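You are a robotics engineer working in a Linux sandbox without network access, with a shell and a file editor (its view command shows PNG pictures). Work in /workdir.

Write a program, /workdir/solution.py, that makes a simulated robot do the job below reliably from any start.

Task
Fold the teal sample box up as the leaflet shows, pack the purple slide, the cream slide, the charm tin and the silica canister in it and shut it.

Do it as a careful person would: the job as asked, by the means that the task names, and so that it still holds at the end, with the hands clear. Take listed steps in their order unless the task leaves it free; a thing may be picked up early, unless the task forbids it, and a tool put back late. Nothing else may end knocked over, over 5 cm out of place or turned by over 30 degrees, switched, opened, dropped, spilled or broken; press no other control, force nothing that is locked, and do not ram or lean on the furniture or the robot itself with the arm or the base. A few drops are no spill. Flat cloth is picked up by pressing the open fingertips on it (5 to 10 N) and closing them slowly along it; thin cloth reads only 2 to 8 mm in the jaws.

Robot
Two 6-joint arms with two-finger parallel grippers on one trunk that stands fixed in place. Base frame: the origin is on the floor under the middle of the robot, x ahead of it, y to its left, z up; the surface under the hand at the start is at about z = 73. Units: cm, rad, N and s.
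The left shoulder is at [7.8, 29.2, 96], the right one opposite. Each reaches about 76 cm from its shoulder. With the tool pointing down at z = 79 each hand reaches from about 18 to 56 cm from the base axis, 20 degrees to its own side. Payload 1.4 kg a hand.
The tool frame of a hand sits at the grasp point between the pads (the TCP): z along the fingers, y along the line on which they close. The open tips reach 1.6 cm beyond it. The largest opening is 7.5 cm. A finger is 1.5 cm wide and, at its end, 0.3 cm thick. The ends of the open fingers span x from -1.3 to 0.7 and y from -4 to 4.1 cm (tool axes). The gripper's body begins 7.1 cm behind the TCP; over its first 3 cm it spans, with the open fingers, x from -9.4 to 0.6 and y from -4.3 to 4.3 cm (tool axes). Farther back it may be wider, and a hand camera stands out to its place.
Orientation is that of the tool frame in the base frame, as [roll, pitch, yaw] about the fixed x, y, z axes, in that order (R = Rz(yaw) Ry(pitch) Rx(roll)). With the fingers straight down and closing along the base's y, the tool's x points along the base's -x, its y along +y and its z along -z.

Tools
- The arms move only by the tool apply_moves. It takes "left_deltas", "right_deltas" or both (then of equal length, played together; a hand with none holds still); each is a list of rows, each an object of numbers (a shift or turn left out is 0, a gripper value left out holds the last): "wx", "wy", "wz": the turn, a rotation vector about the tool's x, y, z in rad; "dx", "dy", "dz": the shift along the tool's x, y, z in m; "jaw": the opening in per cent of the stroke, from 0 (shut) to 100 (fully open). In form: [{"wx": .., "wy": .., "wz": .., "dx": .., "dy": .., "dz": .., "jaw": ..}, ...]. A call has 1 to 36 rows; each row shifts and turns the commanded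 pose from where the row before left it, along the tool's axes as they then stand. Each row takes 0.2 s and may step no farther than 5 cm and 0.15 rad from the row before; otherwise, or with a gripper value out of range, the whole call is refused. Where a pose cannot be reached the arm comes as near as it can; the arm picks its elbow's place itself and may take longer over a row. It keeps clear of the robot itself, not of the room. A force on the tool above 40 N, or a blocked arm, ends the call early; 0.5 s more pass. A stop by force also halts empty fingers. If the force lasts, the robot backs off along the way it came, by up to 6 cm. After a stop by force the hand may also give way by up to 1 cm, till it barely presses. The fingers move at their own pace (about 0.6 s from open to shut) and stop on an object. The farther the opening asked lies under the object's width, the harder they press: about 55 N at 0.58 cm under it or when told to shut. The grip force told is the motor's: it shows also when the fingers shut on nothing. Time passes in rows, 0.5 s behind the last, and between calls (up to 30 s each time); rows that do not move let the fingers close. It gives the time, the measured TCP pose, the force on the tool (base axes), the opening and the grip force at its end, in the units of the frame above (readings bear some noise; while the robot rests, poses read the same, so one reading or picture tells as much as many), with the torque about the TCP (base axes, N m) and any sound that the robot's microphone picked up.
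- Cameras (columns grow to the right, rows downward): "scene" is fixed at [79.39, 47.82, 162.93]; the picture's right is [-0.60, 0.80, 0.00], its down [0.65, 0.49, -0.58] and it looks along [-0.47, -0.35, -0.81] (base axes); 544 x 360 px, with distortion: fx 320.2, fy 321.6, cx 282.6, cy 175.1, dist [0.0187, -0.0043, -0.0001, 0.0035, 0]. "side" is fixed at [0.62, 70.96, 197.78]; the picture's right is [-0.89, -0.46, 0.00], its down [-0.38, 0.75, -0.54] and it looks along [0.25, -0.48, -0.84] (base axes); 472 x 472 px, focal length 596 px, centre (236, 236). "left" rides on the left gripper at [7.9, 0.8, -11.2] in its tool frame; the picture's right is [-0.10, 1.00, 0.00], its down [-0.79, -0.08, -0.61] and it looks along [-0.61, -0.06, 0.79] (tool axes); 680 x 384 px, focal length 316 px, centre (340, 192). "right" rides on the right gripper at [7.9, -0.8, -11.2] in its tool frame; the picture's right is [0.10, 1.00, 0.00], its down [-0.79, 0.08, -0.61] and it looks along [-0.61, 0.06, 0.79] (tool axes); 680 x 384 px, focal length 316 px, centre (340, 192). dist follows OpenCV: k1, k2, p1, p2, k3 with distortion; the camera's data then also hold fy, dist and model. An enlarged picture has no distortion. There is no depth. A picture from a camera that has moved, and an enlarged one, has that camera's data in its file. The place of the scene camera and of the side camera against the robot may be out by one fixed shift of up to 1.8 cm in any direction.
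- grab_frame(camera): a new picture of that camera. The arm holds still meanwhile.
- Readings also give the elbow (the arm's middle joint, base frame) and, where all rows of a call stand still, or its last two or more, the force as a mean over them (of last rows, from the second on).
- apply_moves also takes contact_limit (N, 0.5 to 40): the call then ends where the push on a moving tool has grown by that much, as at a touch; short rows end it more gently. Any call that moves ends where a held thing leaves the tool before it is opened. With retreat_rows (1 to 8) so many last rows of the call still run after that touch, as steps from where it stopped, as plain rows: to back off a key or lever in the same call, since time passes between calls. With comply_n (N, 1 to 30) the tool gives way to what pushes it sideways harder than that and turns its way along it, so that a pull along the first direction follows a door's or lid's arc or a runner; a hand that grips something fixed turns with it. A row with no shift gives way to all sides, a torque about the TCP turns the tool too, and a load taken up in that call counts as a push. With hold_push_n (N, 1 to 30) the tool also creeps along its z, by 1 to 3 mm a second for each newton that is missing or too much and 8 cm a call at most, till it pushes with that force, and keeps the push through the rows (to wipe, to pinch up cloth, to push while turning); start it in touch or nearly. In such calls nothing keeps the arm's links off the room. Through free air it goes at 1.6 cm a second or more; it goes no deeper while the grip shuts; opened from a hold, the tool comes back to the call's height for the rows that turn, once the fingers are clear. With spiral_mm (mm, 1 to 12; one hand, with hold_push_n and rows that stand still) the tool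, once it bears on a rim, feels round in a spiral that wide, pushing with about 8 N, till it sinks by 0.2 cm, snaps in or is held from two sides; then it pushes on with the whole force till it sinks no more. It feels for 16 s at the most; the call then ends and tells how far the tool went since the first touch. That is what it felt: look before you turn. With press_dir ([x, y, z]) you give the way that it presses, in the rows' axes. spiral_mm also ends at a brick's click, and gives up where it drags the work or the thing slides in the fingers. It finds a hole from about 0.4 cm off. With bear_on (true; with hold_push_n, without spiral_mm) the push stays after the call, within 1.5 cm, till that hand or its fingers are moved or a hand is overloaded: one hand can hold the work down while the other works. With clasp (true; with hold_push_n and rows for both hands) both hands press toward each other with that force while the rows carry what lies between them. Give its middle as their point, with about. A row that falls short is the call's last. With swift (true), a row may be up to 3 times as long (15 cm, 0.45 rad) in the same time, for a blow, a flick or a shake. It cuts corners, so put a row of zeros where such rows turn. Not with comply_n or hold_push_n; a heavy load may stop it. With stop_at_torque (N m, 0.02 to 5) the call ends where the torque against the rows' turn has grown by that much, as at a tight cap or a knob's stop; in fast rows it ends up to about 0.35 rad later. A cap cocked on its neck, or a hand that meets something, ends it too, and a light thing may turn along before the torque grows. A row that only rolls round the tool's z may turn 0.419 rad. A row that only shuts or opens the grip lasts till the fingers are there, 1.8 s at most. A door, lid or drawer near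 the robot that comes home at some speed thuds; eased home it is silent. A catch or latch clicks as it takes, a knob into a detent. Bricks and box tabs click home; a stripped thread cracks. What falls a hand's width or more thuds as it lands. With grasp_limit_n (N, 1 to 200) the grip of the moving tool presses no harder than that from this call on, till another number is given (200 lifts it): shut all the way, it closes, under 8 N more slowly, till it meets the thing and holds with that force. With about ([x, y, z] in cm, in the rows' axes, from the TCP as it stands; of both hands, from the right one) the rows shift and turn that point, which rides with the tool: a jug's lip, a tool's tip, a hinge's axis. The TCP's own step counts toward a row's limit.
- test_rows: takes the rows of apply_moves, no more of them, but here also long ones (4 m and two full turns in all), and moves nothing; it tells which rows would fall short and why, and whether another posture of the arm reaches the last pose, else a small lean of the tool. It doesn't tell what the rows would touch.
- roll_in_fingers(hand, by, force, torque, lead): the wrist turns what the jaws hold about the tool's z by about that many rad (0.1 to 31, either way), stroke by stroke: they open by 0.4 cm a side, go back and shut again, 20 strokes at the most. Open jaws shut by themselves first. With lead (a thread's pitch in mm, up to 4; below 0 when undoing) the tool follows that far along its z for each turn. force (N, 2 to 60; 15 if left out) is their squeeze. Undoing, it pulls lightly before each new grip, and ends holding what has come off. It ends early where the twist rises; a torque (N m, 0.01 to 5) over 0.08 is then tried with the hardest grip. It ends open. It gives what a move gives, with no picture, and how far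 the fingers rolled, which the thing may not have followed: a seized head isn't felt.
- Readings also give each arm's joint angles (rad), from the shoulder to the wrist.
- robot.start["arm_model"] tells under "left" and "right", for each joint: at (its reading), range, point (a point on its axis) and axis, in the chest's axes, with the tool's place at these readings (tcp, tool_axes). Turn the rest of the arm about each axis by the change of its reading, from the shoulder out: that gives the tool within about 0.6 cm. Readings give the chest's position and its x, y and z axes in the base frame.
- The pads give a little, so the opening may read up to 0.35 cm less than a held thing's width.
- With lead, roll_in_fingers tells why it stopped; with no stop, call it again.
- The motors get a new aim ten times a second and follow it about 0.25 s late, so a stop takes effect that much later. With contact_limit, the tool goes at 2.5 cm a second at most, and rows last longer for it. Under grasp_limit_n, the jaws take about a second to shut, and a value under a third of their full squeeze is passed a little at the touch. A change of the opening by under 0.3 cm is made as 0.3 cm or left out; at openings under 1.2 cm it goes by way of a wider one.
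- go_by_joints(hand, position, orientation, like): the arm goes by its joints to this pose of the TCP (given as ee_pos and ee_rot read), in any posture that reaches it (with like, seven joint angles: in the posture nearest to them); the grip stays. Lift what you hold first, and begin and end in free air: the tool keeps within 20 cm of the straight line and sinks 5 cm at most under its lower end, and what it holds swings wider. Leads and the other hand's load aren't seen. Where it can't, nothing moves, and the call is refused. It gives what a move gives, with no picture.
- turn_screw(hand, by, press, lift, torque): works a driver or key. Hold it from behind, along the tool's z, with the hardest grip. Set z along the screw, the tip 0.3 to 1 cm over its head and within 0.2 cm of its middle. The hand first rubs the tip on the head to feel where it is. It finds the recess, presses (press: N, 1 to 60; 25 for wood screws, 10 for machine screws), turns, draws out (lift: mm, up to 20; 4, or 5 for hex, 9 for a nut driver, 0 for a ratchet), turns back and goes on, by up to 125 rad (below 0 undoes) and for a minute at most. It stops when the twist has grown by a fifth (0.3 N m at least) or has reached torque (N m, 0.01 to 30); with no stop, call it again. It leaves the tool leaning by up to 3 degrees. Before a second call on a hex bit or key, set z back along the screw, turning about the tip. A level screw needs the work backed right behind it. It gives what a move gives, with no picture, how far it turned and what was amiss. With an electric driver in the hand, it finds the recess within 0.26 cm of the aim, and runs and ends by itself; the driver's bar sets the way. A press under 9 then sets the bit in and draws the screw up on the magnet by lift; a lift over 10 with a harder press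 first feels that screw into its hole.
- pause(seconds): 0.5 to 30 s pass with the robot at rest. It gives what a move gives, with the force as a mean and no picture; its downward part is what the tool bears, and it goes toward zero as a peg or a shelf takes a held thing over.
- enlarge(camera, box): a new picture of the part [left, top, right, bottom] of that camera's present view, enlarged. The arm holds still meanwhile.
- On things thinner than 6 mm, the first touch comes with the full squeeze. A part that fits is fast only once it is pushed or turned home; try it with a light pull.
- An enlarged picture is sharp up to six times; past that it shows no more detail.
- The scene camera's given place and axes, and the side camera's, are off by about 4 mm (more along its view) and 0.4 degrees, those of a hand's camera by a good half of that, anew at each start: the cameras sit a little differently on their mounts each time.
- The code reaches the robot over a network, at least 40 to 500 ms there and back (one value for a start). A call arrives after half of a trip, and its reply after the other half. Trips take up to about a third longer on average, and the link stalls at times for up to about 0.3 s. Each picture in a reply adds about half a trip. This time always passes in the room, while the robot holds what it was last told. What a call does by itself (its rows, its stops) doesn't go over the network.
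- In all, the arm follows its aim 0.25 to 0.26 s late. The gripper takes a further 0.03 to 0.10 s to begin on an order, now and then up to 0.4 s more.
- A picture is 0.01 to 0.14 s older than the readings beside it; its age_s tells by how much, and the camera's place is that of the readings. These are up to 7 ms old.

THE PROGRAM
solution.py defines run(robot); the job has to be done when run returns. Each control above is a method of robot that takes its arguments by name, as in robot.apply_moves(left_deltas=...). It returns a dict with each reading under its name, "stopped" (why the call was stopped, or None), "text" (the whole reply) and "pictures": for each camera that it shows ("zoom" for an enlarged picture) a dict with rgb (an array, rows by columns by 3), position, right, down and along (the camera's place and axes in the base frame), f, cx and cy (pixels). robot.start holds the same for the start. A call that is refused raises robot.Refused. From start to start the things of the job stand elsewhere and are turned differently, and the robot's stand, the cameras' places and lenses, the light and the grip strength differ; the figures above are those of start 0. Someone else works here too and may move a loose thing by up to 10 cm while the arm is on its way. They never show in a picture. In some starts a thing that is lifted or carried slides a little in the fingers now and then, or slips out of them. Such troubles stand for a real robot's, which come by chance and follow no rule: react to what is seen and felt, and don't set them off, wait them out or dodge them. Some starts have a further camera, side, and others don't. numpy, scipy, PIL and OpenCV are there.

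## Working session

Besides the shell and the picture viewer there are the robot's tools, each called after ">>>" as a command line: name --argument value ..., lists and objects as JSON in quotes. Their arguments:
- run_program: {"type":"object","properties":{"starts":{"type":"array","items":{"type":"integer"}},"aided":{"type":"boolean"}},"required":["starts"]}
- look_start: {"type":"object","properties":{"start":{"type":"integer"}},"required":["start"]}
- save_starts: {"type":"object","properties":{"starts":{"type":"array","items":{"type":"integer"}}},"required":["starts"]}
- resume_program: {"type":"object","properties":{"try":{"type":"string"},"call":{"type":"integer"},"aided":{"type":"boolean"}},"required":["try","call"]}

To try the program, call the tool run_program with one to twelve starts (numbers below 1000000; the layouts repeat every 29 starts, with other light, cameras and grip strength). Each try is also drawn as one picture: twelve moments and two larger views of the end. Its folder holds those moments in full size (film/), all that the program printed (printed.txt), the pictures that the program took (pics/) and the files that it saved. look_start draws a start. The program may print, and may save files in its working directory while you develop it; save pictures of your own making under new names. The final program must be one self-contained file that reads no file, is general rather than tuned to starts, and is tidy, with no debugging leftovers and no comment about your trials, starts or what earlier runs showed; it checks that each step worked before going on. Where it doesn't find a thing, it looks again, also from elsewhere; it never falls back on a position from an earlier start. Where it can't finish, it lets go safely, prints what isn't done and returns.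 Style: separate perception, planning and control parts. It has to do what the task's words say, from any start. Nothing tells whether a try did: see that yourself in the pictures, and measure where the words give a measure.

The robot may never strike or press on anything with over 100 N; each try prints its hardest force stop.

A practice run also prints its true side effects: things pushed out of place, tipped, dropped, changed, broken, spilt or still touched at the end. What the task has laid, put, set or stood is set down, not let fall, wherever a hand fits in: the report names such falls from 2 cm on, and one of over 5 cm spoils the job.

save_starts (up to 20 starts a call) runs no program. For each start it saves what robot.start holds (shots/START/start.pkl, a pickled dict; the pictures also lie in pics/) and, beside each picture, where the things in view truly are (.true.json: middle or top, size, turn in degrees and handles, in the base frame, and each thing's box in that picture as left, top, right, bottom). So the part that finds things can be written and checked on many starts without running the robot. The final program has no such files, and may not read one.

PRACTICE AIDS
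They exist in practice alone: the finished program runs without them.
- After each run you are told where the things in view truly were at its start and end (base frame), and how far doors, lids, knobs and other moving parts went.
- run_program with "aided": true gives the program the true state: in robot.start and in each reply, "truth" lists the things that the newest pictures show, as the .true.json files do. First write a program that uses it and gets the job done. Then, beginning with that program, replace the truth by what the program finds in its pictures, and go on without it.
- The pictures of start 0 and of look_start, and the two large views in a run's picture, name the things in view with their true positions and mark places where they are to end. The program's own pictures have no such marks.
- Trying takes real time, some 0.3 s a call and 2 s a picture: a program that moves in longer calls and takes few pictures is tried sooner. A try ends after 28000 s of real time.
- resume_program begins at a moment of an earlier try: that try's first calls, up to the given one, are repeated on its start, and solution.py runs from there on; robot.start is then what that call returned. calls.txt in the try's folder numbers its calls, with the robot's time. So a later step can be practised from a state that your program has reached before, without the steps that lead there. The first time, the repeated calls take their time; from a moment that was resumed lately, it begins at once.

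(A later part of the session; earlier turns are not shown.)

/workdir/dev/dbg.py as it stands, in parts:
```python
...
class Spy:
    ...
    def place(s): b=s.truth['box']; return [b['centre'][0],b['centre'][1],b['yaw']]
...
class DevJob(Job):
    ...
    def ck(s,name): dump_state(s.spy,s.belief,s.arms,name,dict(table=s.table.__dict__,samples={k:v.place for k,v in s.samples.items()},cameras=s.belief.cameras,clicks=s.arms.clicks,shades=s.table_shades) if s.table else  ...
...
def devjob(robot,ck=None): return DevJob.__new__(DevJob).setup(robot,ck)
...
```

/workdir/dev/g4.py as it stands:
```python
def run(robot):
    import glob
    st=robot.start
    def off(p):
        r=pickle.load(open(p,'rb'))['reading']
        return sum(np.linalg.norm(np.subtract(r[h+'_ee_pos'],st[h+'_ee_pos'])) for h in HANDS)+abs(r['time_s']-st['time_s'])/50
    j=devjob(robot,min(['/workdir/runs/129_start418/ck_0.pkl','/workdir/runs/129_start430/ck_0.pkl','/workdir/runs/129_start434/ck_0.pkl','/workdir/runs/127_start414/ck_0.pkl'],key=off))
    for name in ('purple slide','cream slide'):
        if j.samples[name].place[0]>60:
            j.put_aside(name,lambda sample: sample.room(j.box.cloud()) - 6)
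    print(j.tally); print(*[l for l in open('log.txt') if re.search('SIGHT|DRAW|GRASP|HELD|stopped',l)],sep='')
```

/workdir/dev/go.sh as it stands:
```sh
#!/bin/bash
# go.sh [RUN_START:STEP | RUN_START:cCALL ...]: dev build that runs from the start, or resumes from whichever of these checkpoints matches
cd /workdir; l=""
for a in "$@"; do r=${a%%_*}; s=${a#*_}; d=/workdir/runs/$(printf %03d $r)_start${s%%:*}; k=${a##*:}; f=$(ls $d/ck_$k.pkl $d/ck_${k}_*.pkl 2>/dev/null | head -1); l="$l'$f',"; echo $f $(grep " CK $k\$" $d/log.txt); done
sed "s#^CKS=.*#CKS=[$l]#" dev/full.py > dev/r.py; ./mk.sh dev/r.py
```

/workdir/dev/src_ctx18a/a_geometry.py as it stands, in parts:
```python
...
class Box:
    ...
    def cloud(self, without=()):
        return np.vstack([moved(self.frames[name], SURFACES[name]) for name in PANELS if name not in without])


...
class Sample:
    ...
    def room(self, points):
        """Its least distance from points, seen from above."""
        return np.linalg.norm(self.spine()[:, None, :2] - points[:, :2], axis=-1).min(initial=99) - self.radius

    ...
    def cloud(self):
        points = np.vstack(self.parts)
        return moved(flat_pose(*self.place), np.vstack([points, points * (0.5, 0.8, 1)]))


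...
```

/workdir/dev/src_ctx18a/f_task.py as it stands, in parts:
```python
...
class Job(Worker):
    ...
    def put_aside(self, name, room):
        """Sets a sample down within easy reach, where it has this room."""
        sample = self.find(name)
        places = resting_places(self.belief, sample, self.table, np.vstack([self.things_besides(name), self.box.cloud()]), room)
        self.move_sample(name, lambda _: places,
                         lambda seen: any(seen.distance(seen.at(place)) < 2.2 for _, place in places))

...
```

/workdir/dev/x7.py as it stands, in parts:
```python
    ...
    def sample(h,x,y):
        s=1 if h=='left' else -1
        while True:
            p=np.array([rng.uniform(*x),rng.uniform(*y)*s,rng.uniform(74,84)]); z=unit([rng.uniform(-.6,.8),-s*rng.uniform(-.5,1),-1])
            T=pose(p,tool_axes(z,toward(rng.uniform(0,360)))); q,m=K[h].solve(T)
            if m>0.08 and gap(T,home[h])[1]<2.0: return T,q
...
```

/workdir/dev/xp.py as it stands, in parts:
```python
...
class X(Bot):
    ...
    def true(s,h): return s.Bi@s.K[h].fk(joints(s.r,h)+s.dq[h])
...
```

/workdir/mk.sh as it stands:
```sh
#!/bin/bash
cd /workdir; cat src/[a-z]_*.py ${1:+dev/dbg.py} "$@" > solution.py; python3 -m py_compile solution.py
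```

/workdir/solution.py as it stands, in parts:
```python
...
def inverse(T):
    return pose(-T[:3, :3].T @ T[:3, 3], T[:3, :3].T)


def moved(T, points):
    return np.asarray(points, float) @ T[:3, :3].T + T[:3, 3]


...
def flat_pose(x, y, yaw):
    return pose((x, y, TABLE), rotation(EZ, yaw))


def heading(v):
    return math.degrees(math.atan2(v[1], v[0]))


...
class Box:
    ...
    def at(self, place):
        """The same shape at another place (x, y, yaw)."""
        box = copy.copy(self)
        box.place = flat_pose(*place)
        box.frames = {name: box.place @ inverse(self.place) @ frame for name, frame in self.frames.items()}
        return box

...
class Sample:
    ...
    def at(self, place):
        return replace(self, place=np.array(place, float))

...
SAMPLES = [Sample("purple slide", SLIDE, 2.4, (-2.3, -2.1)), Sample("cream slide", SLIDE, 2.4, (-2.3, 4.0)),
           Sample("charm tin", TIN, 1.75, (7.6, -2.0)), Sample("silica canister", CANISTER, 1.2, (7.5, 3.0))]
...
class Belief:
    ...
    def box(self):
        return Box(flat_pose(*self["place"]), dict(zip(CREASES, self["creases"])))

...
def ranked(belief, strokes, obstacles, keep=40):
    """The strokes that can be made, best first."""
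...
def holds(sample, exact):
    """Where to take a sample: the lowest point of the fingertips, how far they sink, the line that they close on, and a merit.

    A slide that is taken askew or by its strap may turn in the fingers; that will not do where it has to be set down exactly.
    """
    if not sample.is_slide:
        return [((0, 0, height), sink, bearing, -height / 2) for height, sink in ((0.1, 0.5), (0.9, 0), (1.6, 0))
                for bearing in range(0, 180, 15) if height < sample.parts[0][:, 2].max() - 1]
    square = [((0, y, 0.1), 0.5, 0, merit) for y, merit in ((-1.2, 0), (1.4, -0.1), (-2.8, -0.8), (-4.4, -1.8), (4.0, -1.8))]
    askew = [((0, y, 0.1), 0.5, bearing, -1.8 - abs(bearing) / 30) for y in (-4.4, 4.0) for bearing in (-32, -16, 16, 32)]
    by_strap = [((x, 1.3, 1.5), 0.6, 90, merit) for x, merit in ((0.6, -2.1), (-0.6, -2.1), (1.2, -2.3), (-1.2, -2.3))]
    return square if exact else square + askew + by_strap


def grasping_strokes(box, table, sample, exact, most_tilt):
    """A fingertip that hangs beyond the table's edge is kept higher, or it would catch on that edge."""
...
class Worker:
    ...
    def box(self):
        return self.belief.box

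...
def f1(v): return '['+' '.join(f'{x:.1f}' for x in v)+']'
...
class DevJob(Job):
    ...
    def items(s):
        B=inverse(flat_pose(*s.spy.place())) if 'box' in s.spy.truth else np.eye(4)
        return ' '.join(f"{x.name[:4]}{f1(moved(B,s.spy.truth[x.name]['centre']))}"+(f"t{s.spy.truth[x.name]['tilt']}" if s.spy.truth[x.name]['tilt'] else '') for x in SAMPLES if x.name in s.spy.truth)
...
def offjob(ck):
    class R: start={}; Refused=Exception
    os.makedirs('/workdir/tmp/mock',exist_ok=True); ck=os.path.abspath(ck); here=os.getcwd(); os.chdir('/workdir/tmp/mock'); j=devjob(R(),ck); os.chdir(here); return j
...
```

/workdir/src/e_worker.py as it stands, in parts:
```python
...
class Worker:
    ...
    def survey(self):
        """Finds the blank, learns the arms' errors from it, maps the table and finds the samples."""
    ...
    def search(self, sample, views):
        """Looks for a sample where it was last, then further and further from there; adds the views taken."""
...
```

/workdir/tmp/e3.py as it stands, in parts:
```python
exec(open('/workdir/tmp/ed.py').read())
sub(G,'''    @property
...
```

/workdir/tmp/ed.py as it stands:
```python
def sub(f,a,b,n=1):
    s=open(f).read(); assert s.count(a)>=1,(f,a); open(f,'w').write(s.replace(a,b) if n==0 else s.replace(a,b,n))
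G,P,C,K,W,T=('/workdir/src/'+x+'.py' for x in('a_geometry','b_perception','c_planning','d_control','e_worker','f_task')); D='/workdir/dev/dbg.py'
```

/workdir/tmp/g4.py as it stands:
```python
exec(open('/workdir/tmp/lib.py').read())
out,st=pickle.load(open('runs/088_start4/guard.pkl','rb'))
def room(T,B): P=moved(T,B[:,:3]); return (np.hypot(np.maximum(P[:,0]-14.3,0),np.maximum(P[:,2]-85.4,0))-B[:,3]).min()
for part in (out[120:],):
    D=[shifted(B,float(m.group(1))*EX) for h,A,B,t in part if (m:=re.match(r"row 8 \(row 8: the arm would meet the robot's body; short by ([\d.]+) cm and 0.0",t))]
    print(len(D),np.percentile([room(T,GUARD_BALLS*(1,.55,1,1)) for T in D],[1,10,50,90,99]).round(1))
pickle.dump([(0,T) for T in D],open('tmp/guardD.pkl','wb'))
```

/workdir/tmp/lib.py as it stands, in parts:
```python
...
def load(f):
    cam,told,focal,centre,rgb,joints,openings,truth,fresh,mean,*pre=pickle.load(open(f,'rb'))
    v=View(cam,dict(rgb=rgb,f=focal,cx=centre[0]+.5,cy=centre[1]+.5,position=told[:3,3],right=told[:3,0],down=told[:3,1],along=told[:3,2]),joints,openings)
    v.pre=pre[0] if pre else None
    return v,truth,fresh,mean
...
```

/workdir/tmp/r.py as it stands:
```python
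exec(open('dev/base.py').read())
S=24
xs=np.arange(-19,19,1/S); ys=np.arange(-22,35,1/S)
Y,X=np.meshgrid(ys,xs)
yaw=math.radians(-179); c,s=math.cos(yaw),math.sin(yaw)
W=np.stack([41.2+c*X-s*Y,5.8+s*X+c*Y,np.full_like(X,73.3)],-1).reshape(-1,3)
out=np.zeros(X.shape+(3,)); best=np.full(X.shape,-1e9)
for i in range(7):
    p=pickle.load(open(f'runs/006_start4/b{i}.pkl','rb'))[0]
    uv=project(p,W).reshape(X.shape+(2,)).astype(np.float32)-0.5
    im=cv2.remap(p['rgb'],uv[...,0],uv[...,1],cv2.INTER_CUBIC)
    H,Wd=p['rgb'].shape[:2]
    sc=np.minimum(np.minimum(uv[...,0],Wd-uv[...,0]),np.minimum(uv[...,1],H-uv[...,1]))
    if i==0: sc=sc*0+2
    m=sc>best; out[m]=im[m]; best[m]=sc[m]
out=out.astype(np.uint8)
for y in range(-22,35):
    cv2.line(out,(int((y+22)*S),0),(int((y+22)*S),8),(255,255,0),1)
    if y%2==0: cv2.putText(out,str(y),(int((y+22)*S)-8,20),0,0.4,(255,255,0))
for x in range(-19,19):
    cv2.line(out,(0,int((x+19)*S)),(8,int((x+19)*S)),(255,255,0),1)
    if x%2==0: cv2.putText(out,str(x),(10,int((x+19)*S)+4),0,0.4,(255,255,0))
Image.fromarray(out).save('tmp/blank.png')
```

```bash
cd /workdir; cat tmp/q2.py; cat tmp/lib.py | head -40; ls runs/*/ck_0.pkl | wc -l
```

```text
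exec(open('/workdir/solution.py').read())
import glob,json
j=offjob('/workdir/runs/129_start418/ck_0.pkl'); j.belief.mean[j.belief.slots['left','offset']]=0; j.belief.mean[j.belief.slots['right','offset']]=0
far=j.box.at((200,0,0)); seen={}
for d in sorted(glob.glob('/workdir/shots/*')):
    n=int(d.split('/')[-1]); 
    for f in glob.glob(d+'/**/*.true.json',recursive=True):
        t=json.load(open(f)); t=t if isinstance(t,list) else t.get('things',t.get('truth'))
        for x in t:
            if x['name'] in [s.name for s in SAMPLES]: seen[n%29,x['name']]=(*x['centre'][:2],x['yaw'])
for (l,name),p in sorted(seen.items()):
    s=[x for x in SAMPLES if x.name==name][0].at(p)
    g=ranked(j.belief,grasping_strokes(far,s,False,55),np.zeros((0,3)),5)
    if not g or g[0].merit<-1.2:
        if g:
            T=inverse(flat_pose(*p))@g[0].aims[2].pose; print(l,name,f1(p),f'm={g[0].merit:.2f}',f1(moved(T,(-.45,0,.8))),'close',round(heading(T[:3,1])%180),'tilt',round(math.degrees(math.acos(-T[2,2]))))
        else: print(l,name,f1(p),'NONE')
print(len(seen))
import sys,glob,pickle,time
exec(''.join(open(f).read() for f in sorted(glob.glob('/workdir/src/[a-z]_*.py'))+['/workdir/dev/dbg.py']))
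def start(s): return pickle.load(open(f'/workdir/shots/{s}/start.pkl','rb'))
sys.path.insert(0,'/workdir/tmp'); from lay import truth as true_things
def load(f):
    cam,told,focal,centre,rgb,joints,openings,truth,fresh,mean,*pre=pickle.load(open(f,'rb'))
    v=View(cam,dict(rgb=rgb,f=focal,cx=centre[0]+.5,cy=centre[1]+.5,position=told[:3,3],right=told[:3,0],down=told[:3,1],along=told[:3,2]),joints,openings)
    v.pre=pre[0] if pre else None
    return v,truth,fresh,mean
def views(folder,own=True):
    """views located with the belief at the time (own) or after the survey"""
    ck=pickle.load(open(folder+'/ck_survey.pkl','rb')); b=Belief(start(0)); b.arms={h:Kinematics(ck['start'],h) for h in HANDS}; out=[]
    for f in sorted(glob.glob(folder+'/v*.vw')):
        v,t,fr,mean=load(f); v.n=int(f.split('/v')[-1][:3]); b.mean=(mean if own or v.n>ck['n'] else ck['mean']).copy(); b.last_joints=dict(v.joints); b.locate(v); hide_arms(v,b); v.truth=t; v.box=b.box; v.survey=v.n<=ck['n']; out.append(v)
    return out
def grid(ims,cols,out='/workdir/tmp/a.png'):
    ims=list(ims)
    while len(ims)%cols: ims.append(0*ims[0])
    cv2.imwrite(out,np.vstack([np.hstack(ims[i:i+cols]) for i in range(0,len(ims),cols)])[...,::-1])
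def replay(f):
    """belief before this view, and the view"""
    import os
    j=offjob(sorted(glob.glob(os.path.dirname(f)+'/ck_*.pkl') or ['/workdir/runs/084_start4/ck_0.pkl'])[0]); v,t,fr,mean=load(f); b=j.belief
    if v.pre: b.mean,b.cov,b.last_joints=v.pre
    else: b.mean=mean
    v.truth=t; v.true={k:t[n]['now'] for k,n in TRUE_NAMES.items() if n in t}; return b,v
def marked(v,box,k=2,reach=3):
    im=cv2.resize(v.rgb,None,fx=k,fy=k,interpolation=cv2.INTER_CUBIC); e=outline(v,box); o,f=edge_offsets(v,e,reach)
    for p,oo,ff in zip(v.pixels(e.points),o,f): cv2.circle(im,tuple(int(t) for t in (p+.5)*k),2,(0,255,0) if ff and abs(oo)<1.6 else (255,255,0) if ff else (255,0,0),-1)
    return im
74
```

```bash
cd /workdir; python3 - <<'E'
exec(open('tmp/ed.py').read())
sub(C,'''    askew = [((0, y, 0.1), 0.5, bearing, -1.8 - abs(bearing) / 30) for y in (-4.4, 4.0) for bearing in (-32, -16, 16, 32)]
    by_strap = [((x, 1.3, 1.5), 0.6, 90, merit) for x, merit in ((0.6, -2.1), (-0.6, -2.1), (1.2, -2.3), (-1.2, -2.3))]
''','''    askew = [((0, y, 0.1), 0.5, way * bearing, merit) for way in (1, -1)
             for y, bearing, merit in ((-4.2, 16, -2.2), (-3.6, 32, -2.6), (3.4, 16, -2.2), (2.2, 32, -2.6))]
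    by_strap = [((way * x, 1.3, 1.6), 0.7, 90, merit) for way in (1, -1) for x, merit in ((0.6, -2.1), (1.3, -2.3))]
''')
E
./mk.sh dev/g4.py; cat > tmp/q2.py <<'E'
exec(open('/workdir/solution.py').read())
import glob,json
j=offjob('/workdir/runs/129_start418/ck_0.pkl'); j.belief.mean[j.belief.slots['left','offset']]=0; j.belief.mean[j.belief.slots['right','offset']]=0
j.table.inset=lambda p: np.full(np.shape(p)[:-1],9.)
far=j.box.at((200,0,0)); seen={}
for d in sorted(glob.glob('/workdir/shots/*')):
    n=int(d.split('/')[-1]); 
    for f in glob.glob(d+'/**/*.true.json',recursive=True):
        t=json.load(open(f)); t=t if isinstance(t,list) else t.get('things',t.get('truth'))
        for x in t:
            if x['name'] in [s.name for s in SAMPLES]: seen[n%29,x['name']]=(*x['centre'][:2],x['yaw'])
for (l,name),p in sorted(seen.items()):
    s=[x for x in SAMPLES if x.name==name][0].at(p)
    if np.hypot(p[0]-7.8,abs(p[1])-29.2)<52: continue
    gs=ranked(j.belief,grasping_strokes(far,j.table,s,False,55),np.zeros((0,3)),200)
    if not gs or gs[0].merit<-1.2:
        o={}
        for g in gs:
            T=inverse(flat_pose(*p))@g.aims[2].pose; q=moved(T,(-.45,0,.8)); o.setdefault(f"({q[0]:.1f},{q[1]:.1f})b{round(heading(T[:3,1])%180)}",f"t{round(math.degrees(math.acos(-T[2,2])))} {g.merit:.1f}")
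        print(l,name[:5],f1(p),*[f'{k} {v};' for k,v in list(o.items())[:4]])
E
python3 tmp/q2.py
```

```text
6 cream [63.0 40.5 -146.0] (0.6,1.3)b90 t30 -2.9; (-0.6,1.3)b90 t30 -2.9; (1.3,1.3)b90 t30 -3.0; (-0.0,-4.2)b16 t36 -3.1;
8 cream [69.6 29.7 -18.0] (-0.6,1.3)b90 t42 -3.2; (0.6,1.3)b90 t47 -3.3; (-1.3,1.3)b90 t42 -3.3; (1.3,1.3)b90 t47 -3.5;
10 cream [69.4 48.5 176.0] (0.6,1.3)b90 t47 -3.3; (-0.6,1.3)b90 t47 -3.4; (1.3,1.3)b90 t47 -3.5; (-1.3,1.3)b90 t51 -3.6;
11 cream [71.4 46.0 -132.0] (0.0,-3.6)b32 t47 -4.1; (1.3,1.3)b90 t55 -4.9;
11 silic [73.4 -11.3 -54.0] (-0.0,-0.0)b165 t55 -3.1; (0.0,-0.0)b150 t55 -3.2;
12 cream [63.0 19.7 -8.0] (0.6,1.3)b90 t30 -2.9; (-0.6,1.3)b90 t30 -2.9; (1.3,1.3)b90 t30 -3.0; (-1.3,1.3)b90 t30 -3.0;
14 cream [61.4 31.7 -168.0] (0.6,1.3)b90 t20 -2.6; (-0.0,-4.2)b16 t20 -2.8; (1.3,1.3)b90 t20 -2.8; (-0.6,1.3)b90 t30 -2.9;
20 cream [62.6 42.0 7.0] (0.6,1.3)b90 t30 -2.9; (-0.6,1.3)b90 t30 -2.9; (1.3,1.3)b90 t30 -3.0; (-1.3,1.3)b90 t30 -3.0;
24 cream [74.6 25.9 168.0] (0.6,1.3)b90 t51 -3.4; (1.3,1.3)b90 t51 -3.6; (-0.6,1.3)b90 t51 -4.1; (-1.3,1.3)b90 t55 -4.6;
28 cream [74.1 36.7 87.0] (-0.0,1.4)b180 t47 -1.6; (0.0,4.0)b180 t42 -2.9; (-0.0,4.0)b180 t47 -3.2; (-0.0,3.4)b16 t42 -3.3;
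28 purpl [72.9 24.0 136.0] (-0.0,2.2)b148 t47 -4.0; (1.3,1.3)b90 t51 -4.2; (0.6,1.3)b90 t55 -4.3; (-0.6,1.3)b90 t55 -4.9;
```

```bash
cd /workdir; cat > dev/g5.py <<'E'
def run(robot):
    j=devjob(robot); j.survey(); j.ck(0)
    for name,x in list(j.samples.items()):
        if np.hypot(x.place[0]-7.8,abs(x.place[1])-29.2)>53:
            try: j.put_aside(name,lambda sample: sample.room(j.box.cloud()) - 6)
            except Unfinished as e: print('FAIL',e)
    print(j.tally); print(*[l for l in open('log.txt') if re.search('GRASP|HELD|stopped',l)],sep='')
E
./mk.sh dev/g5.py
```

```text
(no output)
```

>>> run_program --starts '[434,463,492,459,446]' --aided true

```text
start 434: the program ran to its end; ended at 265 s after 83 calls; force stops 0; side effects: none; picture: runs/135_start434/film.png
truly, at the start (base frame, cm): teal sample box middle [49.2, 5.8, 73.1], turned 162.0 degrees; purple slide middle [72.9, 24.1, 75.2], turned 136.0 degrees; teal sample box inside top [49.1, 5.6, 73.3], turned 162.0 degrees; cream slide middle [74.0, 36.7, 75.2], turned 87.0 degrees; charm tin middle [48.6, -31.6, 74.1], turned -10.0 degrees; silica canister middle [61.7, -35.8, 74.5], turned 97.0 degrees; teal sample box right lid wing middle [30.7, -10.3, 73.1], turned to 0.0 degrees (shut 90.0, open 0.0); teal sample box right back ear middle [33.0, 0.4, 73.1], turned to 0.0 degrees (shut 90.0, open 0.0); teal sample box lid middle [42.6, -13.9, 73.1], turned to -0.0 degrees (shut 90.0, open 0.0); teal sample box lid flap middle [39.6, -23.0, 73.1], turned to -0.0 degrees (shut 90.0, open 0.0); teal sample box back wall middle [45.8, -4.3, 73.1], turned to -0.0 degrees (shut 90.0, open 0.0); teal sample box right side middle [36.2, 10.1, 73.1], turned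 to 0.0 degrees (shut 90.0, open 0.0); gift tray middle [50.0, 65.0, 74.1], turned -90.0 degrees; teal sample box right front ear middle [39.5, 19.8, 73.1], turned to -0.0 degrees (shut 90.0, open 0.0); teal sample box left lid wing middle [54.3, -18.1, 73.1], turned to 0.0 degrees (shut 90.0, open 0.0); folded teal t-shirt middle [56.3, 64.9, 74.4], turned -91.0 degrees
truly, at the end (base frame, cm): teal sample box middle [49.2, 5.8, 73.1], turned 162.0 degrees; purple slide middle [47.9, 39.1, 75.2], turned 69.0 degrees; teal sample box inside top [49.1, 5.6, 73.3], turned 162.0 degrees; cream slide middle [35.5, 36.4, 75.2], turned -175.0 degrees; charm tin middle [48.6, -31.6, 74.1], turned -10.0 degrees; silica canister middle [49.4, -40.4, 74.5], turned 98.0 degrees; teal sample box lid flap middle [39.6, -23.0, 73.1], turned to -0.0 degrees (shut 90.0, open 0.0); teal sample box left lid wing middle [54.3, -18.1, 73.1], turned to 0.0 degrees (shut 90.0, open 0.0); teal sample box right front ear middle [39.5, 19.8, 73.1], turned to -0.0 degrees (shut 90.0, open 0.0); teal sample box lid middle [42.6, -13.9, 73.1], turned to -0.0 degrees (shut 90.0, open 0.0); teal sample box right side middle [36.2, 10.1, 73.1], turned to 0.0 degrees (shut 90.0, open 0.0); teal sample box left back ear middle [58.8, -8.2, 73.1], turned to 0.0 degrees (shut 90.0, open 0.0); teal sample box inner wall middle [54.6, 22.1, 73.1], turned to -0.0 degrees (shut 90.0, open 0.0); teal sample box wall top middle [53.6, 19.0, 73.1], turned to -0.0 degrees (shut 90.0, open 0.0); teal sample box right lid wing middle [30.7, -10.3, 73.1], turned to 0.0 degrees (shut 90.0, open 0.0); teal sample box front wall middle [52.5, 15.9, 73.1], turned to -0.0 degrees (shut 90.0, open 0.0)
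truly, parts that move: teal sample box right lid wing turns from 90 (shut) to 0 (open) degrees: 0 at the start, 0 to 0 on the way, 0 at the end; teal sample box right back ear turns from 90 (shut) to 0 (open) degrees: 0 at the start, 0 to 0 on the way, 0 at the end; teal sample box lid turns from 90 (shut) to 0 (open) degrees: -0 at the start, -0 to -0 on the way, -0 at the end; teal sample box lid flap turns from 90 (shut) to 0 (open) degrees: -0 at the start, -0 to -0 on the way, -0 at the end; teal sample box back wall turns from 90 (shut) to 0 (open) degrees: -0 at the start, -0 to -0 on the way, -0 at the end; teal sample box right side turns from 90 (shut) to 0 (open) degrees: 0 at the start, 0 to 0 on the way, 0 at the end; teal sample box right front ear turns from 90 (shut) to 0 (open) degrees: -0 at the start, -0 to -0 on the way, -0 at the end; teal sample box left lid wing turns from 90 (shut) to 0 (open) degrees: 0 at the start, 0 to 0 on the way, 0 at the end
['purp>table', 'crea>table', 'sili>table']
39 ## GRASP left m=-4.77 p=[71.1 19.6 74.6] z=[0.71 0.17 -0.68] x=[-0.66 -0.16 -0.73]
42 ## HELD True 3.72
57 ## GRASP left m=-3.53 p=[70.5 34.3 74.7] z=[0.67 -0.05 -0.74] x=[-0.74 0.05 -0.67]
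60 ## HELD True 3.65
75 ## GRASP right m=-0.55 p=[60.1 -37.4 74.8] z=[0.33 -0.09 -0.94] x=[-0.91 0.24 -0.34]
78 ## HELD True 2.32

start 463: the program ran to its end; ended at 265 s after 82 calls; force stops 0; side effects: none; picture: runs/135_start463/film.png
truly, at the start (base frame, cm): teal sample box middle [49.2, 5.8, 73.1], turned 162.0 degrees; purple slide middle [72.9, 24.0, 75.2], turned 136.0 degrees; teal sample box inside top [49.1, 5.6, 73.3], turned 162.0 degrees; cream slide middle [74.1, 36.7, 75.2], turned 87.0 degrees; charm tin middle [48.6, -31.6, 74.1], turned -10.0 degrees; silica canister middle [61.7, -35.8, 74.5], turned 97.0 degrees; teal sample box lid middle [42.6, -13.9, 73.1], turned to -0.0 degrees (shut 90.0, open 0.0); teal sample box right lid wing middle [30.7, -10.3, 73.1], turned to 0.0 degrees (shut 90.0, open 0.0); teal sample box lid flap middle [39.6, -23.0, 73.1], turned to -0.0 degrees (shut 90.0, open 0.0); teal sample box back wall middle [45.8, -4.3, 73.1], turned to -0.0 degrees (shut 90.0, open 0.0); teal sample box right back ear middle [33.0, 0.3, 73.1], turned to 0.0 degrees (shut 90.0, open 0.0); teal sample box left lid wing middle [54.3, -18.1, 73.1], turned to 0.0 degrees (shut 90.0, open 0.0); teal sample box left back ear middle [58.8, -8.3, 73.1], turned to 0.0 degrees (shut 90.0, open 0.0); teal sample box right side middle [36.3, 10.1, 73.1], turned to 0.0 degrees (shut 90.0, open 0.0); teal sample box left side middle [62.1, 1.5, 73.1], turned to 0.0 degrees (shut 90.0, open 0.0); gift tray middle [50.0, 65.0, 74.1], turned -90.0 degrees
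truly, at the end (base frame, cm): teal sample box middle [49.2, 5.8, 73.1], turned 162.0 degrees; purple slide middle [48.1, 39.3, 75.2], turned 67.0 degrees; teal sample box inside top [49.1, 5.6, 73.3], turned 162.0 degrees; cream slide middle [34.3, 36.8, 75.2], turned 180.0 degrees; charm tin middle [48.6, -31.6, 74.1], turned -10.0 degrees; silica canister middle [49.3, -40.3, 74.5], turned 97.0 degrees; teal sample box lid flap middle [39.6, -23.0, 73.1], turned to -0.0 degrees (shut 90.0, open 0.0); teal sample box left lid wing middle [54.3, -18.1, 73.1], turned to 0.0 degrees (shut 90.0, open 0.0); teal sample box right front ear middle [39.5, 19.8, 73.1], turned to -0.0 degrees (shut 90.0, open 0.0); teal sample box lid middle [42.6, -13.9, 73.1], turned to -0.0 degrees (shut 90.0, open 0.0); teal sample box right side middle [36.3, 10.1, 73.1], turned to 0.0 degrees (shut 90.0, open 0.0); teal sample box left back ear middle [58.8, -8.3, 73.1], turned to 0.0 degrees (shut 90.0, open 0.0); teal sample box inner wall middle [54.6, 22.1, 73.1], turned to -0.0 degrees (shut 90.0, open 0.0); teal sample box wall top middle [53.6, 19.0, 73.1], turned to -0.0 degrees (shut 90.0, open 0.0); teal sample box right lid wing middle [30.7, -10.3, 73.1], turned to 0.0 degrees (shut 90.0, open 0.0); teal sample box front wall middle [52.5, 15.9, 73.1], turned to -0.0 degrees (shut 90.0, open 0.0)
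truly, parts that move: teal sample box lid turns from 90 (shut) to 0 (open) degrees: -0 at the start, -0 to -0 on the way, -0 at the end; teal sample box right lid wing turns from 90 (shut) to 0 (open) degrees: 0 at the start, 0 to 0 on the way, 0 at the end; teal sample box lid flap turns from 90 (shut) to 0 (open) degrees: -0 at the start, -0 to -0 on the way, -0 at the end; teal sample box back wall turns from 90 (shut) to 0 (open) degrees: -0 at the start, -0 to -0 on the way, -0 at the end; teal sample box right back ear turns from 90 (shut) to 0 (open) degrees: 0 at the start, 0 to 0 on the way, 0 at the end; teal sample box left lid wing turns from 90 (shut) to 0 (open) degrees: 0 at the start, 0 to 0 on the way, 0 at the end; teal sample box left back ear turns from 90 (shut) to 0 (open) degrees: 0 at the start, 0 to 0 on the way, 0 at the end; teal sample box right side turns from 90 (shut) to 0 (open) degrees: 0 at the start, 0 to 0 on the way, 0 at the end
['purp>table', 'crea>table', 'sili>table']
38 ## GRASP left m=-4.66 p=[71.1 19.6 74.6] z=[0.71 0.16 -0.68] x=[-0.67 -0.15 -0.73]
41 ## HELD True 3.75
56 ## GRASP left m=-3.55 p=[70.6 34.2 74.7] z=[0.67 -0.04 -0.74] x=[-0.74 0.04 -0.67]
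59 ## HELD True 3.65
74 ## GRASP right m=-0.55 p=[60.1 -37.4 74.8] z=[0.33 -0.09 -0.94] x=[-0.91 0.24 -0.34]
77 ## HELD True 2.3

start 492: the program ran to its end; ended at 250 s after 83 calls; force stops 0; side effects: none; picture: runs/135_start492/film.png
truly, at the start (base frame, cm): teal sample box middle [49.2, 5.8, 73.1], turned 162.0 degrees; purple slide middle [72.9, 24.0, 75.2], turned 136.0 degrees; teal sample box inside top [49.1, 5.6, 73.3], turned 162.0 degrees; cream slide middle [74.1, 36.7, 75.2], turned 87.0 degrees; charm tin middle [48.6, -31.6, 74.1], turned -10.0 degrees; silica canister middle [61.7, -35.8, 74.5], turned 97.0 degrees; teal sample box lid middle [42.6, -13.9, 73.1], turned to -0.0 degrees (shut 90.0, open 0.0); teal sample box right lid wing middle [30.7, -10.3, 73.1], turned to 0.0 degrees (shut 90.0, open 0.0); teal sample box lid flap middle [39.6, -23.0, 73.1], turned to -0.0 degrees (shut 90.0, open 0.0); teal sample box back wall middle [45.8, -4.3, 73.1], turned to -0.0 degrees (shut 90.0, open 0.0); teal sample box right back ear middle [33.0, 0.3, 73.1], turned to 0.0 degrees (shut 90.0, open 0.0); teal sample box left lid wing middle [54.3, -18.1, 73.1], turned to 0.0 degrees (shut 90.0, open 0.0); teal sample box left back ear middle [58.8, -8.3, 73.1], turned to 0.0 degrees (shut 90.0, open 0.0); teal sample box right side middle [36.3, 10.1, 73.1], turned to 0.0 degrees (shut 90.0, open 0.0); teal sample box left side middle [62.1, 1.5, 73.1], turned to 0.0 degrees (shut 90.0, open 0.0); gift tray middle [50.0, 65.0, 74.1], turned -90.0 degrees
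truly, at the end (base frame, cm): teal sample box middle [49.2, 5.8, 73.1], turned 162.0 degrees; purple slide middle [48.2, 39.1, 75.2], turned 68.0 degrees; teal sample box inside top [49.1, 5.6, 73.3], turned 162.0 degrees; cream slide middle [34.6, 40.2, 75.2], turned -179.0 degrees; charm tin middle [48.6, -31.6, 74.1], turned -10.0 degrees; silica canister middle [49.4, -40.9, 74.5], turned 98.0 degrees; teal sample box lid flap middle [39.6, -23.0, 73.1], turned to -0.0 degrees (shut 90.0, open 0.0); teal sample box left lid wing middle [54.3, -18.1, 73.1], turned to 0.0 degrees (shut 90.0, open 0.0); teal sample box right front ear middle [39.5, 19.8, 73.1], turned to -0.0 degrees (shut 90.0, open 0.0); teal sample box lid middle [42.6, -13.9, 73.1], turned to -0.0 degrees (shut 90.0, open 0.0); teal sample box right side middle [36.3, 10.1, 73.1], turned to 0.0 degrees (shut 90.0, open 0.0); teal sample box left back ear middle [58.8, -8.3, 73.1], turned to 0.0 degrees (shut 90.0, open 0.0); teal sample box inner wall middle [54.6, 22.1, 73.1], turned to -0.0 degrees (shut 90.0, open 0.0); teal sample box wall top middle [53.6, 19.0, 73.1], turned to -0.0 degrees (shut 90.0, open 0.0); teal sample box right lid wing middle [30.7, -10.3, 73.1], turned to 0.0 degrees (shut 90.0, open 0.0); teal sample box front wall middle [52.5, 15.9, 73.1], turned to -0.0 degrees (shut 90.0, open 0.0)
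truly, parts that move: teal sample box lid turns from 90 (shut) to 0 (open) degrees: -0 at the start, -0 to -0 on the way, -0 at the end; teal sample box right lid wing turns from 90 (shut) to 0 (open) degrees: 0 at the start, 0 to 0 on the way, 0 at the end; teal sample box lid flap turns from 90 (shut) to 0 (open) degrees: -0 at the start, -0 to -0 on the way, -0 at the end; teal sample box back wall turns from 90 (shut) to 0 (open) degrees: -0 at the start, -0 to -0 on the way, -0 at the end; teal sample box right back ear turns from 90 (shut) to 0 (open) degrees: 0 at the start, 0 to 0 on the way, 0 at the end; teal sample box left lid wing turns from 90 (shut) to 0 (open) degrees: 0 at the start, 0 to 0 on the way, 0 at the end; teal sample box left back ear turns from 90 (shut) to 0 (open) degrees: 0 at the start, 0 to 0 on the way, 0 at the end; teal sample box right side turns from 90 (shut) to 0 (open) degrees: 0 at the start, 0 to 0 on the way, 0 at the end
['purp>table', 'crea>table', 'sili>table']
38 ## GRASP left m=-4.46 p=[70.9 20.2 74.6] z=[0.71 0.16 -0.68] x=[-0.67 -0.15 -0.73]
41 ## HELD True 3.74
56 ## GRASP left m=-2.18 p=[72.8 34.5 74.6] z=[0.73 -0.05 -0.68] x=[-0.68 0.05 -0.73]
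59 ## HELD True 3.67
75 ## GRASP right m=-0.56 p=[60.1 -37.0 74.8] z=[0.33 -0.09 -0.94] x=[-0.91 0.24 -0.34]
78 ## HELD True 2.3

start 459: the program ran to its end; ended at 123 s after 49 calls; force stops 0; side effects: none; picture: runs/135_start459/film.png
truly, at the start (base frame, cm): teal sample box middle [49.6, -11.7, 73.1], turned 162.0 degrees; purple slide middle [41.3, 21.5, 75.2], turned 32.0 degrees; teal sample box inside top [49.6, -11.9, 73.3], turned 162.0 degrees; cream slide middle [74.6, 25.9, 75.2], turned 168.0 degrees; charm tin middle [41.4, -53.6, 74.1], turned -27.0 degrees; silica canister middle [33.2, -47.2, 74.5], turned -21.0 degrees; teal sample box right lid wing middle [31.3, -28.0, 73.1], turned to 0.0 degrees (shut 90.0, open 0.0); teal sample box lid middle [43.3, -31.5, 73.1], turned to 0.0 degrees (shut 90.0, open 0.0); teal sample box lid flap middle [40.3, -40.6, 73.1], turned to -0.0 degrees (shut 90.0, open 0.0); teal sample box right back ear middle [33.5, -17.3, 73.1], turned to 0.0 degrees (shut 90.0, open 0.0); teal sample box back wall middle [46.3, -21.9, 73.1], turned to -0.0 degrees (shut 90.0, open 0.0); teal sample box right front ear middle [39.8, 2.2, 73.1], turned to -0.0 degrees (shut 90.0, open 0.0); teal sample box right side middle [36.6, -7.6, 73.1], turned to 0.0 degrees (shut 90.0, open 0.0); teal sample box left lid wing middle [55.0, -35.6, 73.1], turned to 0.0 degrees (shut 90.0, open 0.0); teal sample box left back ear middle [59.4, -25.7, 73.1], turned to 0.0 degrees (shut 90.0, open 0.0); teal sample box front wall middle [52.9, -1.6, 73.1], turned to -0.0 degrees (shut 90.0, open 0.0)
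truly, at the end (base frame, cm): teal sample box middle [49.6, -11.7, 73.1], turned 162.0 degrees; purple slide middle [41.3, 21.5, 75.2], turned 32.0 degrees; teal sample box inside top [49.6, -11.9, 73.3], turned 162.0 degrees; cream slide middle [51.6, 32.4, 75.2], turned -178.0 degrees; charm tin middle [41.4, -53.6, 74.1], turned -27.0 degrees; silica canister middle [33.2, -47.2, 74.5], turned -21.0 degrees; gift tray middle [50.0, 55.0, 74.1], turned -90.0 degrees; folded teal t-shirt middle [56.3, 54.9, 74.4], turned -91.0 degrees; teal sample box right lid wing middle [31.3, -28.0, 73.1], turned to 0.0 degrees (shut 90.0, open 0.0); teal sample box lid flap middle [40.3, -40.6, 73.1], turned to -0.0 degrees (shut 90.0, open 0.0); teal sample box lid middle [43.3, -31.5, 73.1], turned to 0.0 degrees (shut 90.0, open 0.0); teal sample box right back ear middle [33.5, -17.3, 73.1], turned to 0.0 degrees (shut 90.0, open 0.0); teal sample box inner wall middle [54.9, 4.6, 73.1], turned to -0.0 degrees (shut 90.0, open 0.0); teal sample box back wall middle [46.3, -21.9, 73.1], turned to -0.0 degrees (shut 90.0, open 0.0); teal sample box left lid wing middle [55.0, -35.6, 73.1], turned to 0.0 degrees (shut 90.0, open 0.0); teal sample box wall top middle [53.9, 1.5, 73.1], turned to -0.0 degrees (shut 90.0, open 0.0)
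truly, parts that move: teal sample box right lid wing turns from 90 (shut) to 0 (open) degrees: 0 at the start, 0 to 0 on the way, 0 at the end; teal sample box lid turns from 90 (shut) to 0 (open) degrees: 0 at the start, 0 to 0 on the way, 0 at the end; teal sample box lid flap turns from 90 (shut) to 0 (open) degrees: -0 at the start, -0 to -0 on the way, -0 at the end; teal sample box right back ear turns from 90 (shut) to 0 (open) degrees: 0 at the start, 0 to 0 on the way, 0 at the end; teal sample box back wall turns from 90 (shut) to 0 (open) degrees: -0 at the start, -0 to -0 on the way, -0 at the end; teal sample box right front ear turns from 90 (shut) to 0 (open) degrees: -0 at the start, -0 to -0 on the way, -0 at the end; teal sample box right side turns from 90 (shut) to 0 (open) degrees: 0 at the start, 0 to 0 on the way, 0 at the end; teal sample box left lid wing turns from 90 (shut) to 0 (open) degrees: 0 at the start, 0 to 0 on the way, 0 at the end
['crea>table']
39 ## GRASP left m=-3.41 p=[72.2 25.3 76.0] z=[0.76 -0.15 -0.63] x=[-0.62 0.12 -0.78]
42 ## HELD True 3.28

start 446: the program ran to its end; ended at 242 s after 86 calls; force stops 0; side effects: none; picture: runs/135_start446/film.png
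truly, at the start (base frame, cm): teal sample box middle [49.9, 10.1, 73.1], turned 158.0 degrees; purple slide middle [46.6, 49.1, 75.2], turned 26.0 degrees; teal sample box inside top [49.9, 10.0, 73.3], turned 158.0 degrees; cream slide middle [71.4, 46.0, 75.2], turned -132.0 degrees; charm tin middle [66.8, -7.3, 74.1], turned 130.0 degrees; silica canister middle [73.4, -11.3, 74.5], turned -54.0 degrees; teal sample box right front ear middle [41.2, 24.8, 73.1], turned to -0.0 degrees (shut 90.0, open 0.0); teal sample box right side middle [37.3, 15.3, 73.1], turned to -0.0 degrees (shut 90.0, open 0.0); teal sample box lid flap middle [38.4, -18.0, 73.1], turned to 0.0 degrees (shut 90.0, open 0.0); teal sample box right back ear middle [33.5, 5.8, 73.1], turned to 0.0 degrees (shut 90.0, open 0.0); teal sample box front wall middle [54.0, 20.0, 73.1], turned to -0.0 degrees (shut 90.0, open 0.0); teal sample box wall top middle [55.2, 23.0, 73.1], turned to -0.0 degrees (shut 90.0, open 0.0); teal sample box inner wall middle [56.4, 26.0, 73.1], turned to -0.0 degrees (shut 90.0, open 0.0); teal sample box left lid wing middle [53.5, -14.1, 73.1], turned to 0.0 degrees (shut 90.0, open 0.0); teal sample box back wall middle [45.9, 0.3, 73.1], turned to -0.0 degrees (shut 90.0, open 0.0); teal sample box right lid wing middle [30.4, -4.7, 73.1], turned to 0.0 degrees (shut 90.0, open 0.0)
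truly, at the end (base frame, cm): teal sample box middle [49.9, 10.1, 73.1], turned 158.0 degrees; purple slide middle [46.6, 49.1, 75.2], turned 26.0 degrees; teal sample box inside top [49.9, 10.0, 73.3], turned 158.0 degrees; cream slide middle [59.9, 48.5, 75.2], turned -128.0 degrees; charm tin middle [52.2, -33.0, 74.1], turned 131.0 degrees; silica canister middle [43.8, -32.8, 74.5], turned -53.0 degrees; teal sample box lid flap middle [38.4, -18.0, 73.1], turned to 0.0 degrees (shut 90.0, open 0.0); teal sample box left lid wing middle [53.5, -14.1, 73.1], turned to 0.0 degrees (shut 90.0, open 0.0); teal sample box right front ear middle [41.2, 24.8, 73.1], turned to -0.0 degrees (shut 90.0, open 0.0); teal sample box lid middle [42.1, -9.1, 73.1], turned to -0.0 degrees (shut 90.0, open 0.0); teal sample box right side middle [37.3, 15.3, 73.1], turned to -0.0 degrees (shut 90.0, open 0.0); teal sample box left back ear middle [58.6, -4.5, 73.1], turned to 0.0 degrees (shut 90.0, open 0.0); teal sample box right lid wing middle [30.4, -4.7, 73.1], turned to 0.0 degrees (shut 90.0, open 0.0); teal sample box inner wall middle [56.4, 26.0, 73.1], turned to -0.0 degrees (shut 90.0, open 0.0); teal sample box wall top middle [55.2, 23.0, 73.1], turned to -0.0 degrees (shut 90.0, open 0.0); teal sample box front wall middle [54.0, 20.0, 73.1], turned to -0.0 degrees (shut 90.0, open 0.0)
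truly, parts that move: teal sample box right front ear turns from 90 (shut) to 0 (open) degrees: -0 at the start, -0 to -0 on the way, -0 at the end; teal sample box right side turns from 90 (shut) to 0 (open) degrees: -0 at the start, -0 to -0 on the way, -0 at the end; teal sample box lid flap turns from 90 (shut) to 0 (open) degrees: 0 at the start, 0 to 0 on the way, 0 at the end; teal sample box right back ear turns from 90 (shut) to 0 (open) degrees: 0 at the start, 0 to 0 on the way, 0 at the end; teal sample box front wall turns from 90 (shut) to 0 (open) degrees: -0 at the start, -0 to -0 on the way, -0 at the end; teal sample box wall top turns from 90 (shut) to 0 (open) degrees: -0 at the start, -0 to -0 on the way, -0 at the end; teal sample box inner wall turns from 90 (shut) to 0 (open) degrees: -0 at the start, -0 to -0 on the way, -0 at the end; teal sample box left lid wing turns from 90 (shut) to 0 (open) degrees: 0 at the start, 0 to 0 on the way, 0 at the end
['crea>table', 'char>table', 'sili>table']
42 ## GRASP left m=-4.06 p=[67.7 48.7 74.6] z=[0.72 -0.13 -0.68] x=[-0.67 0.12 -0.73]
45 ## HELD True 2.85
60 ## GRASP right m=-1.10 p=[65.0 -7.7 74.7] z=[0.65 0.17 -0.74] x=[-0.72 -0.19 -0.67]
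63 ## HELD True 3.38
78 ## GRASP right m=-2.55 p=[71.6 -11.9 76.0] z=[0.75 0.20 -0.63] x=[-0.61 -0.16 -0.78]
81 ## HELD True 2.29
```

```bash
cd /workdir; dev/go.sh; cat dev/r.py
```

```text
CKS=[]
def run(robot):
    st=robot.start
    if not CKS or st.get('time_s',1)==0: return devjob(robot).play()
    def off(p):
        r=pickle.load(open(p,'rb'))['reading']
        return sum(np.linalg.norm(np.subtract(r[h+'_ee_pos'],st[h+'_ee_pos'])) for h in HANDS)+abs(r['time_s']-st['time_s'])/50
    p=min(CKS,key=off); devjob(robot,p).play(int(p.split('_')[-1][:-4])+1)
```

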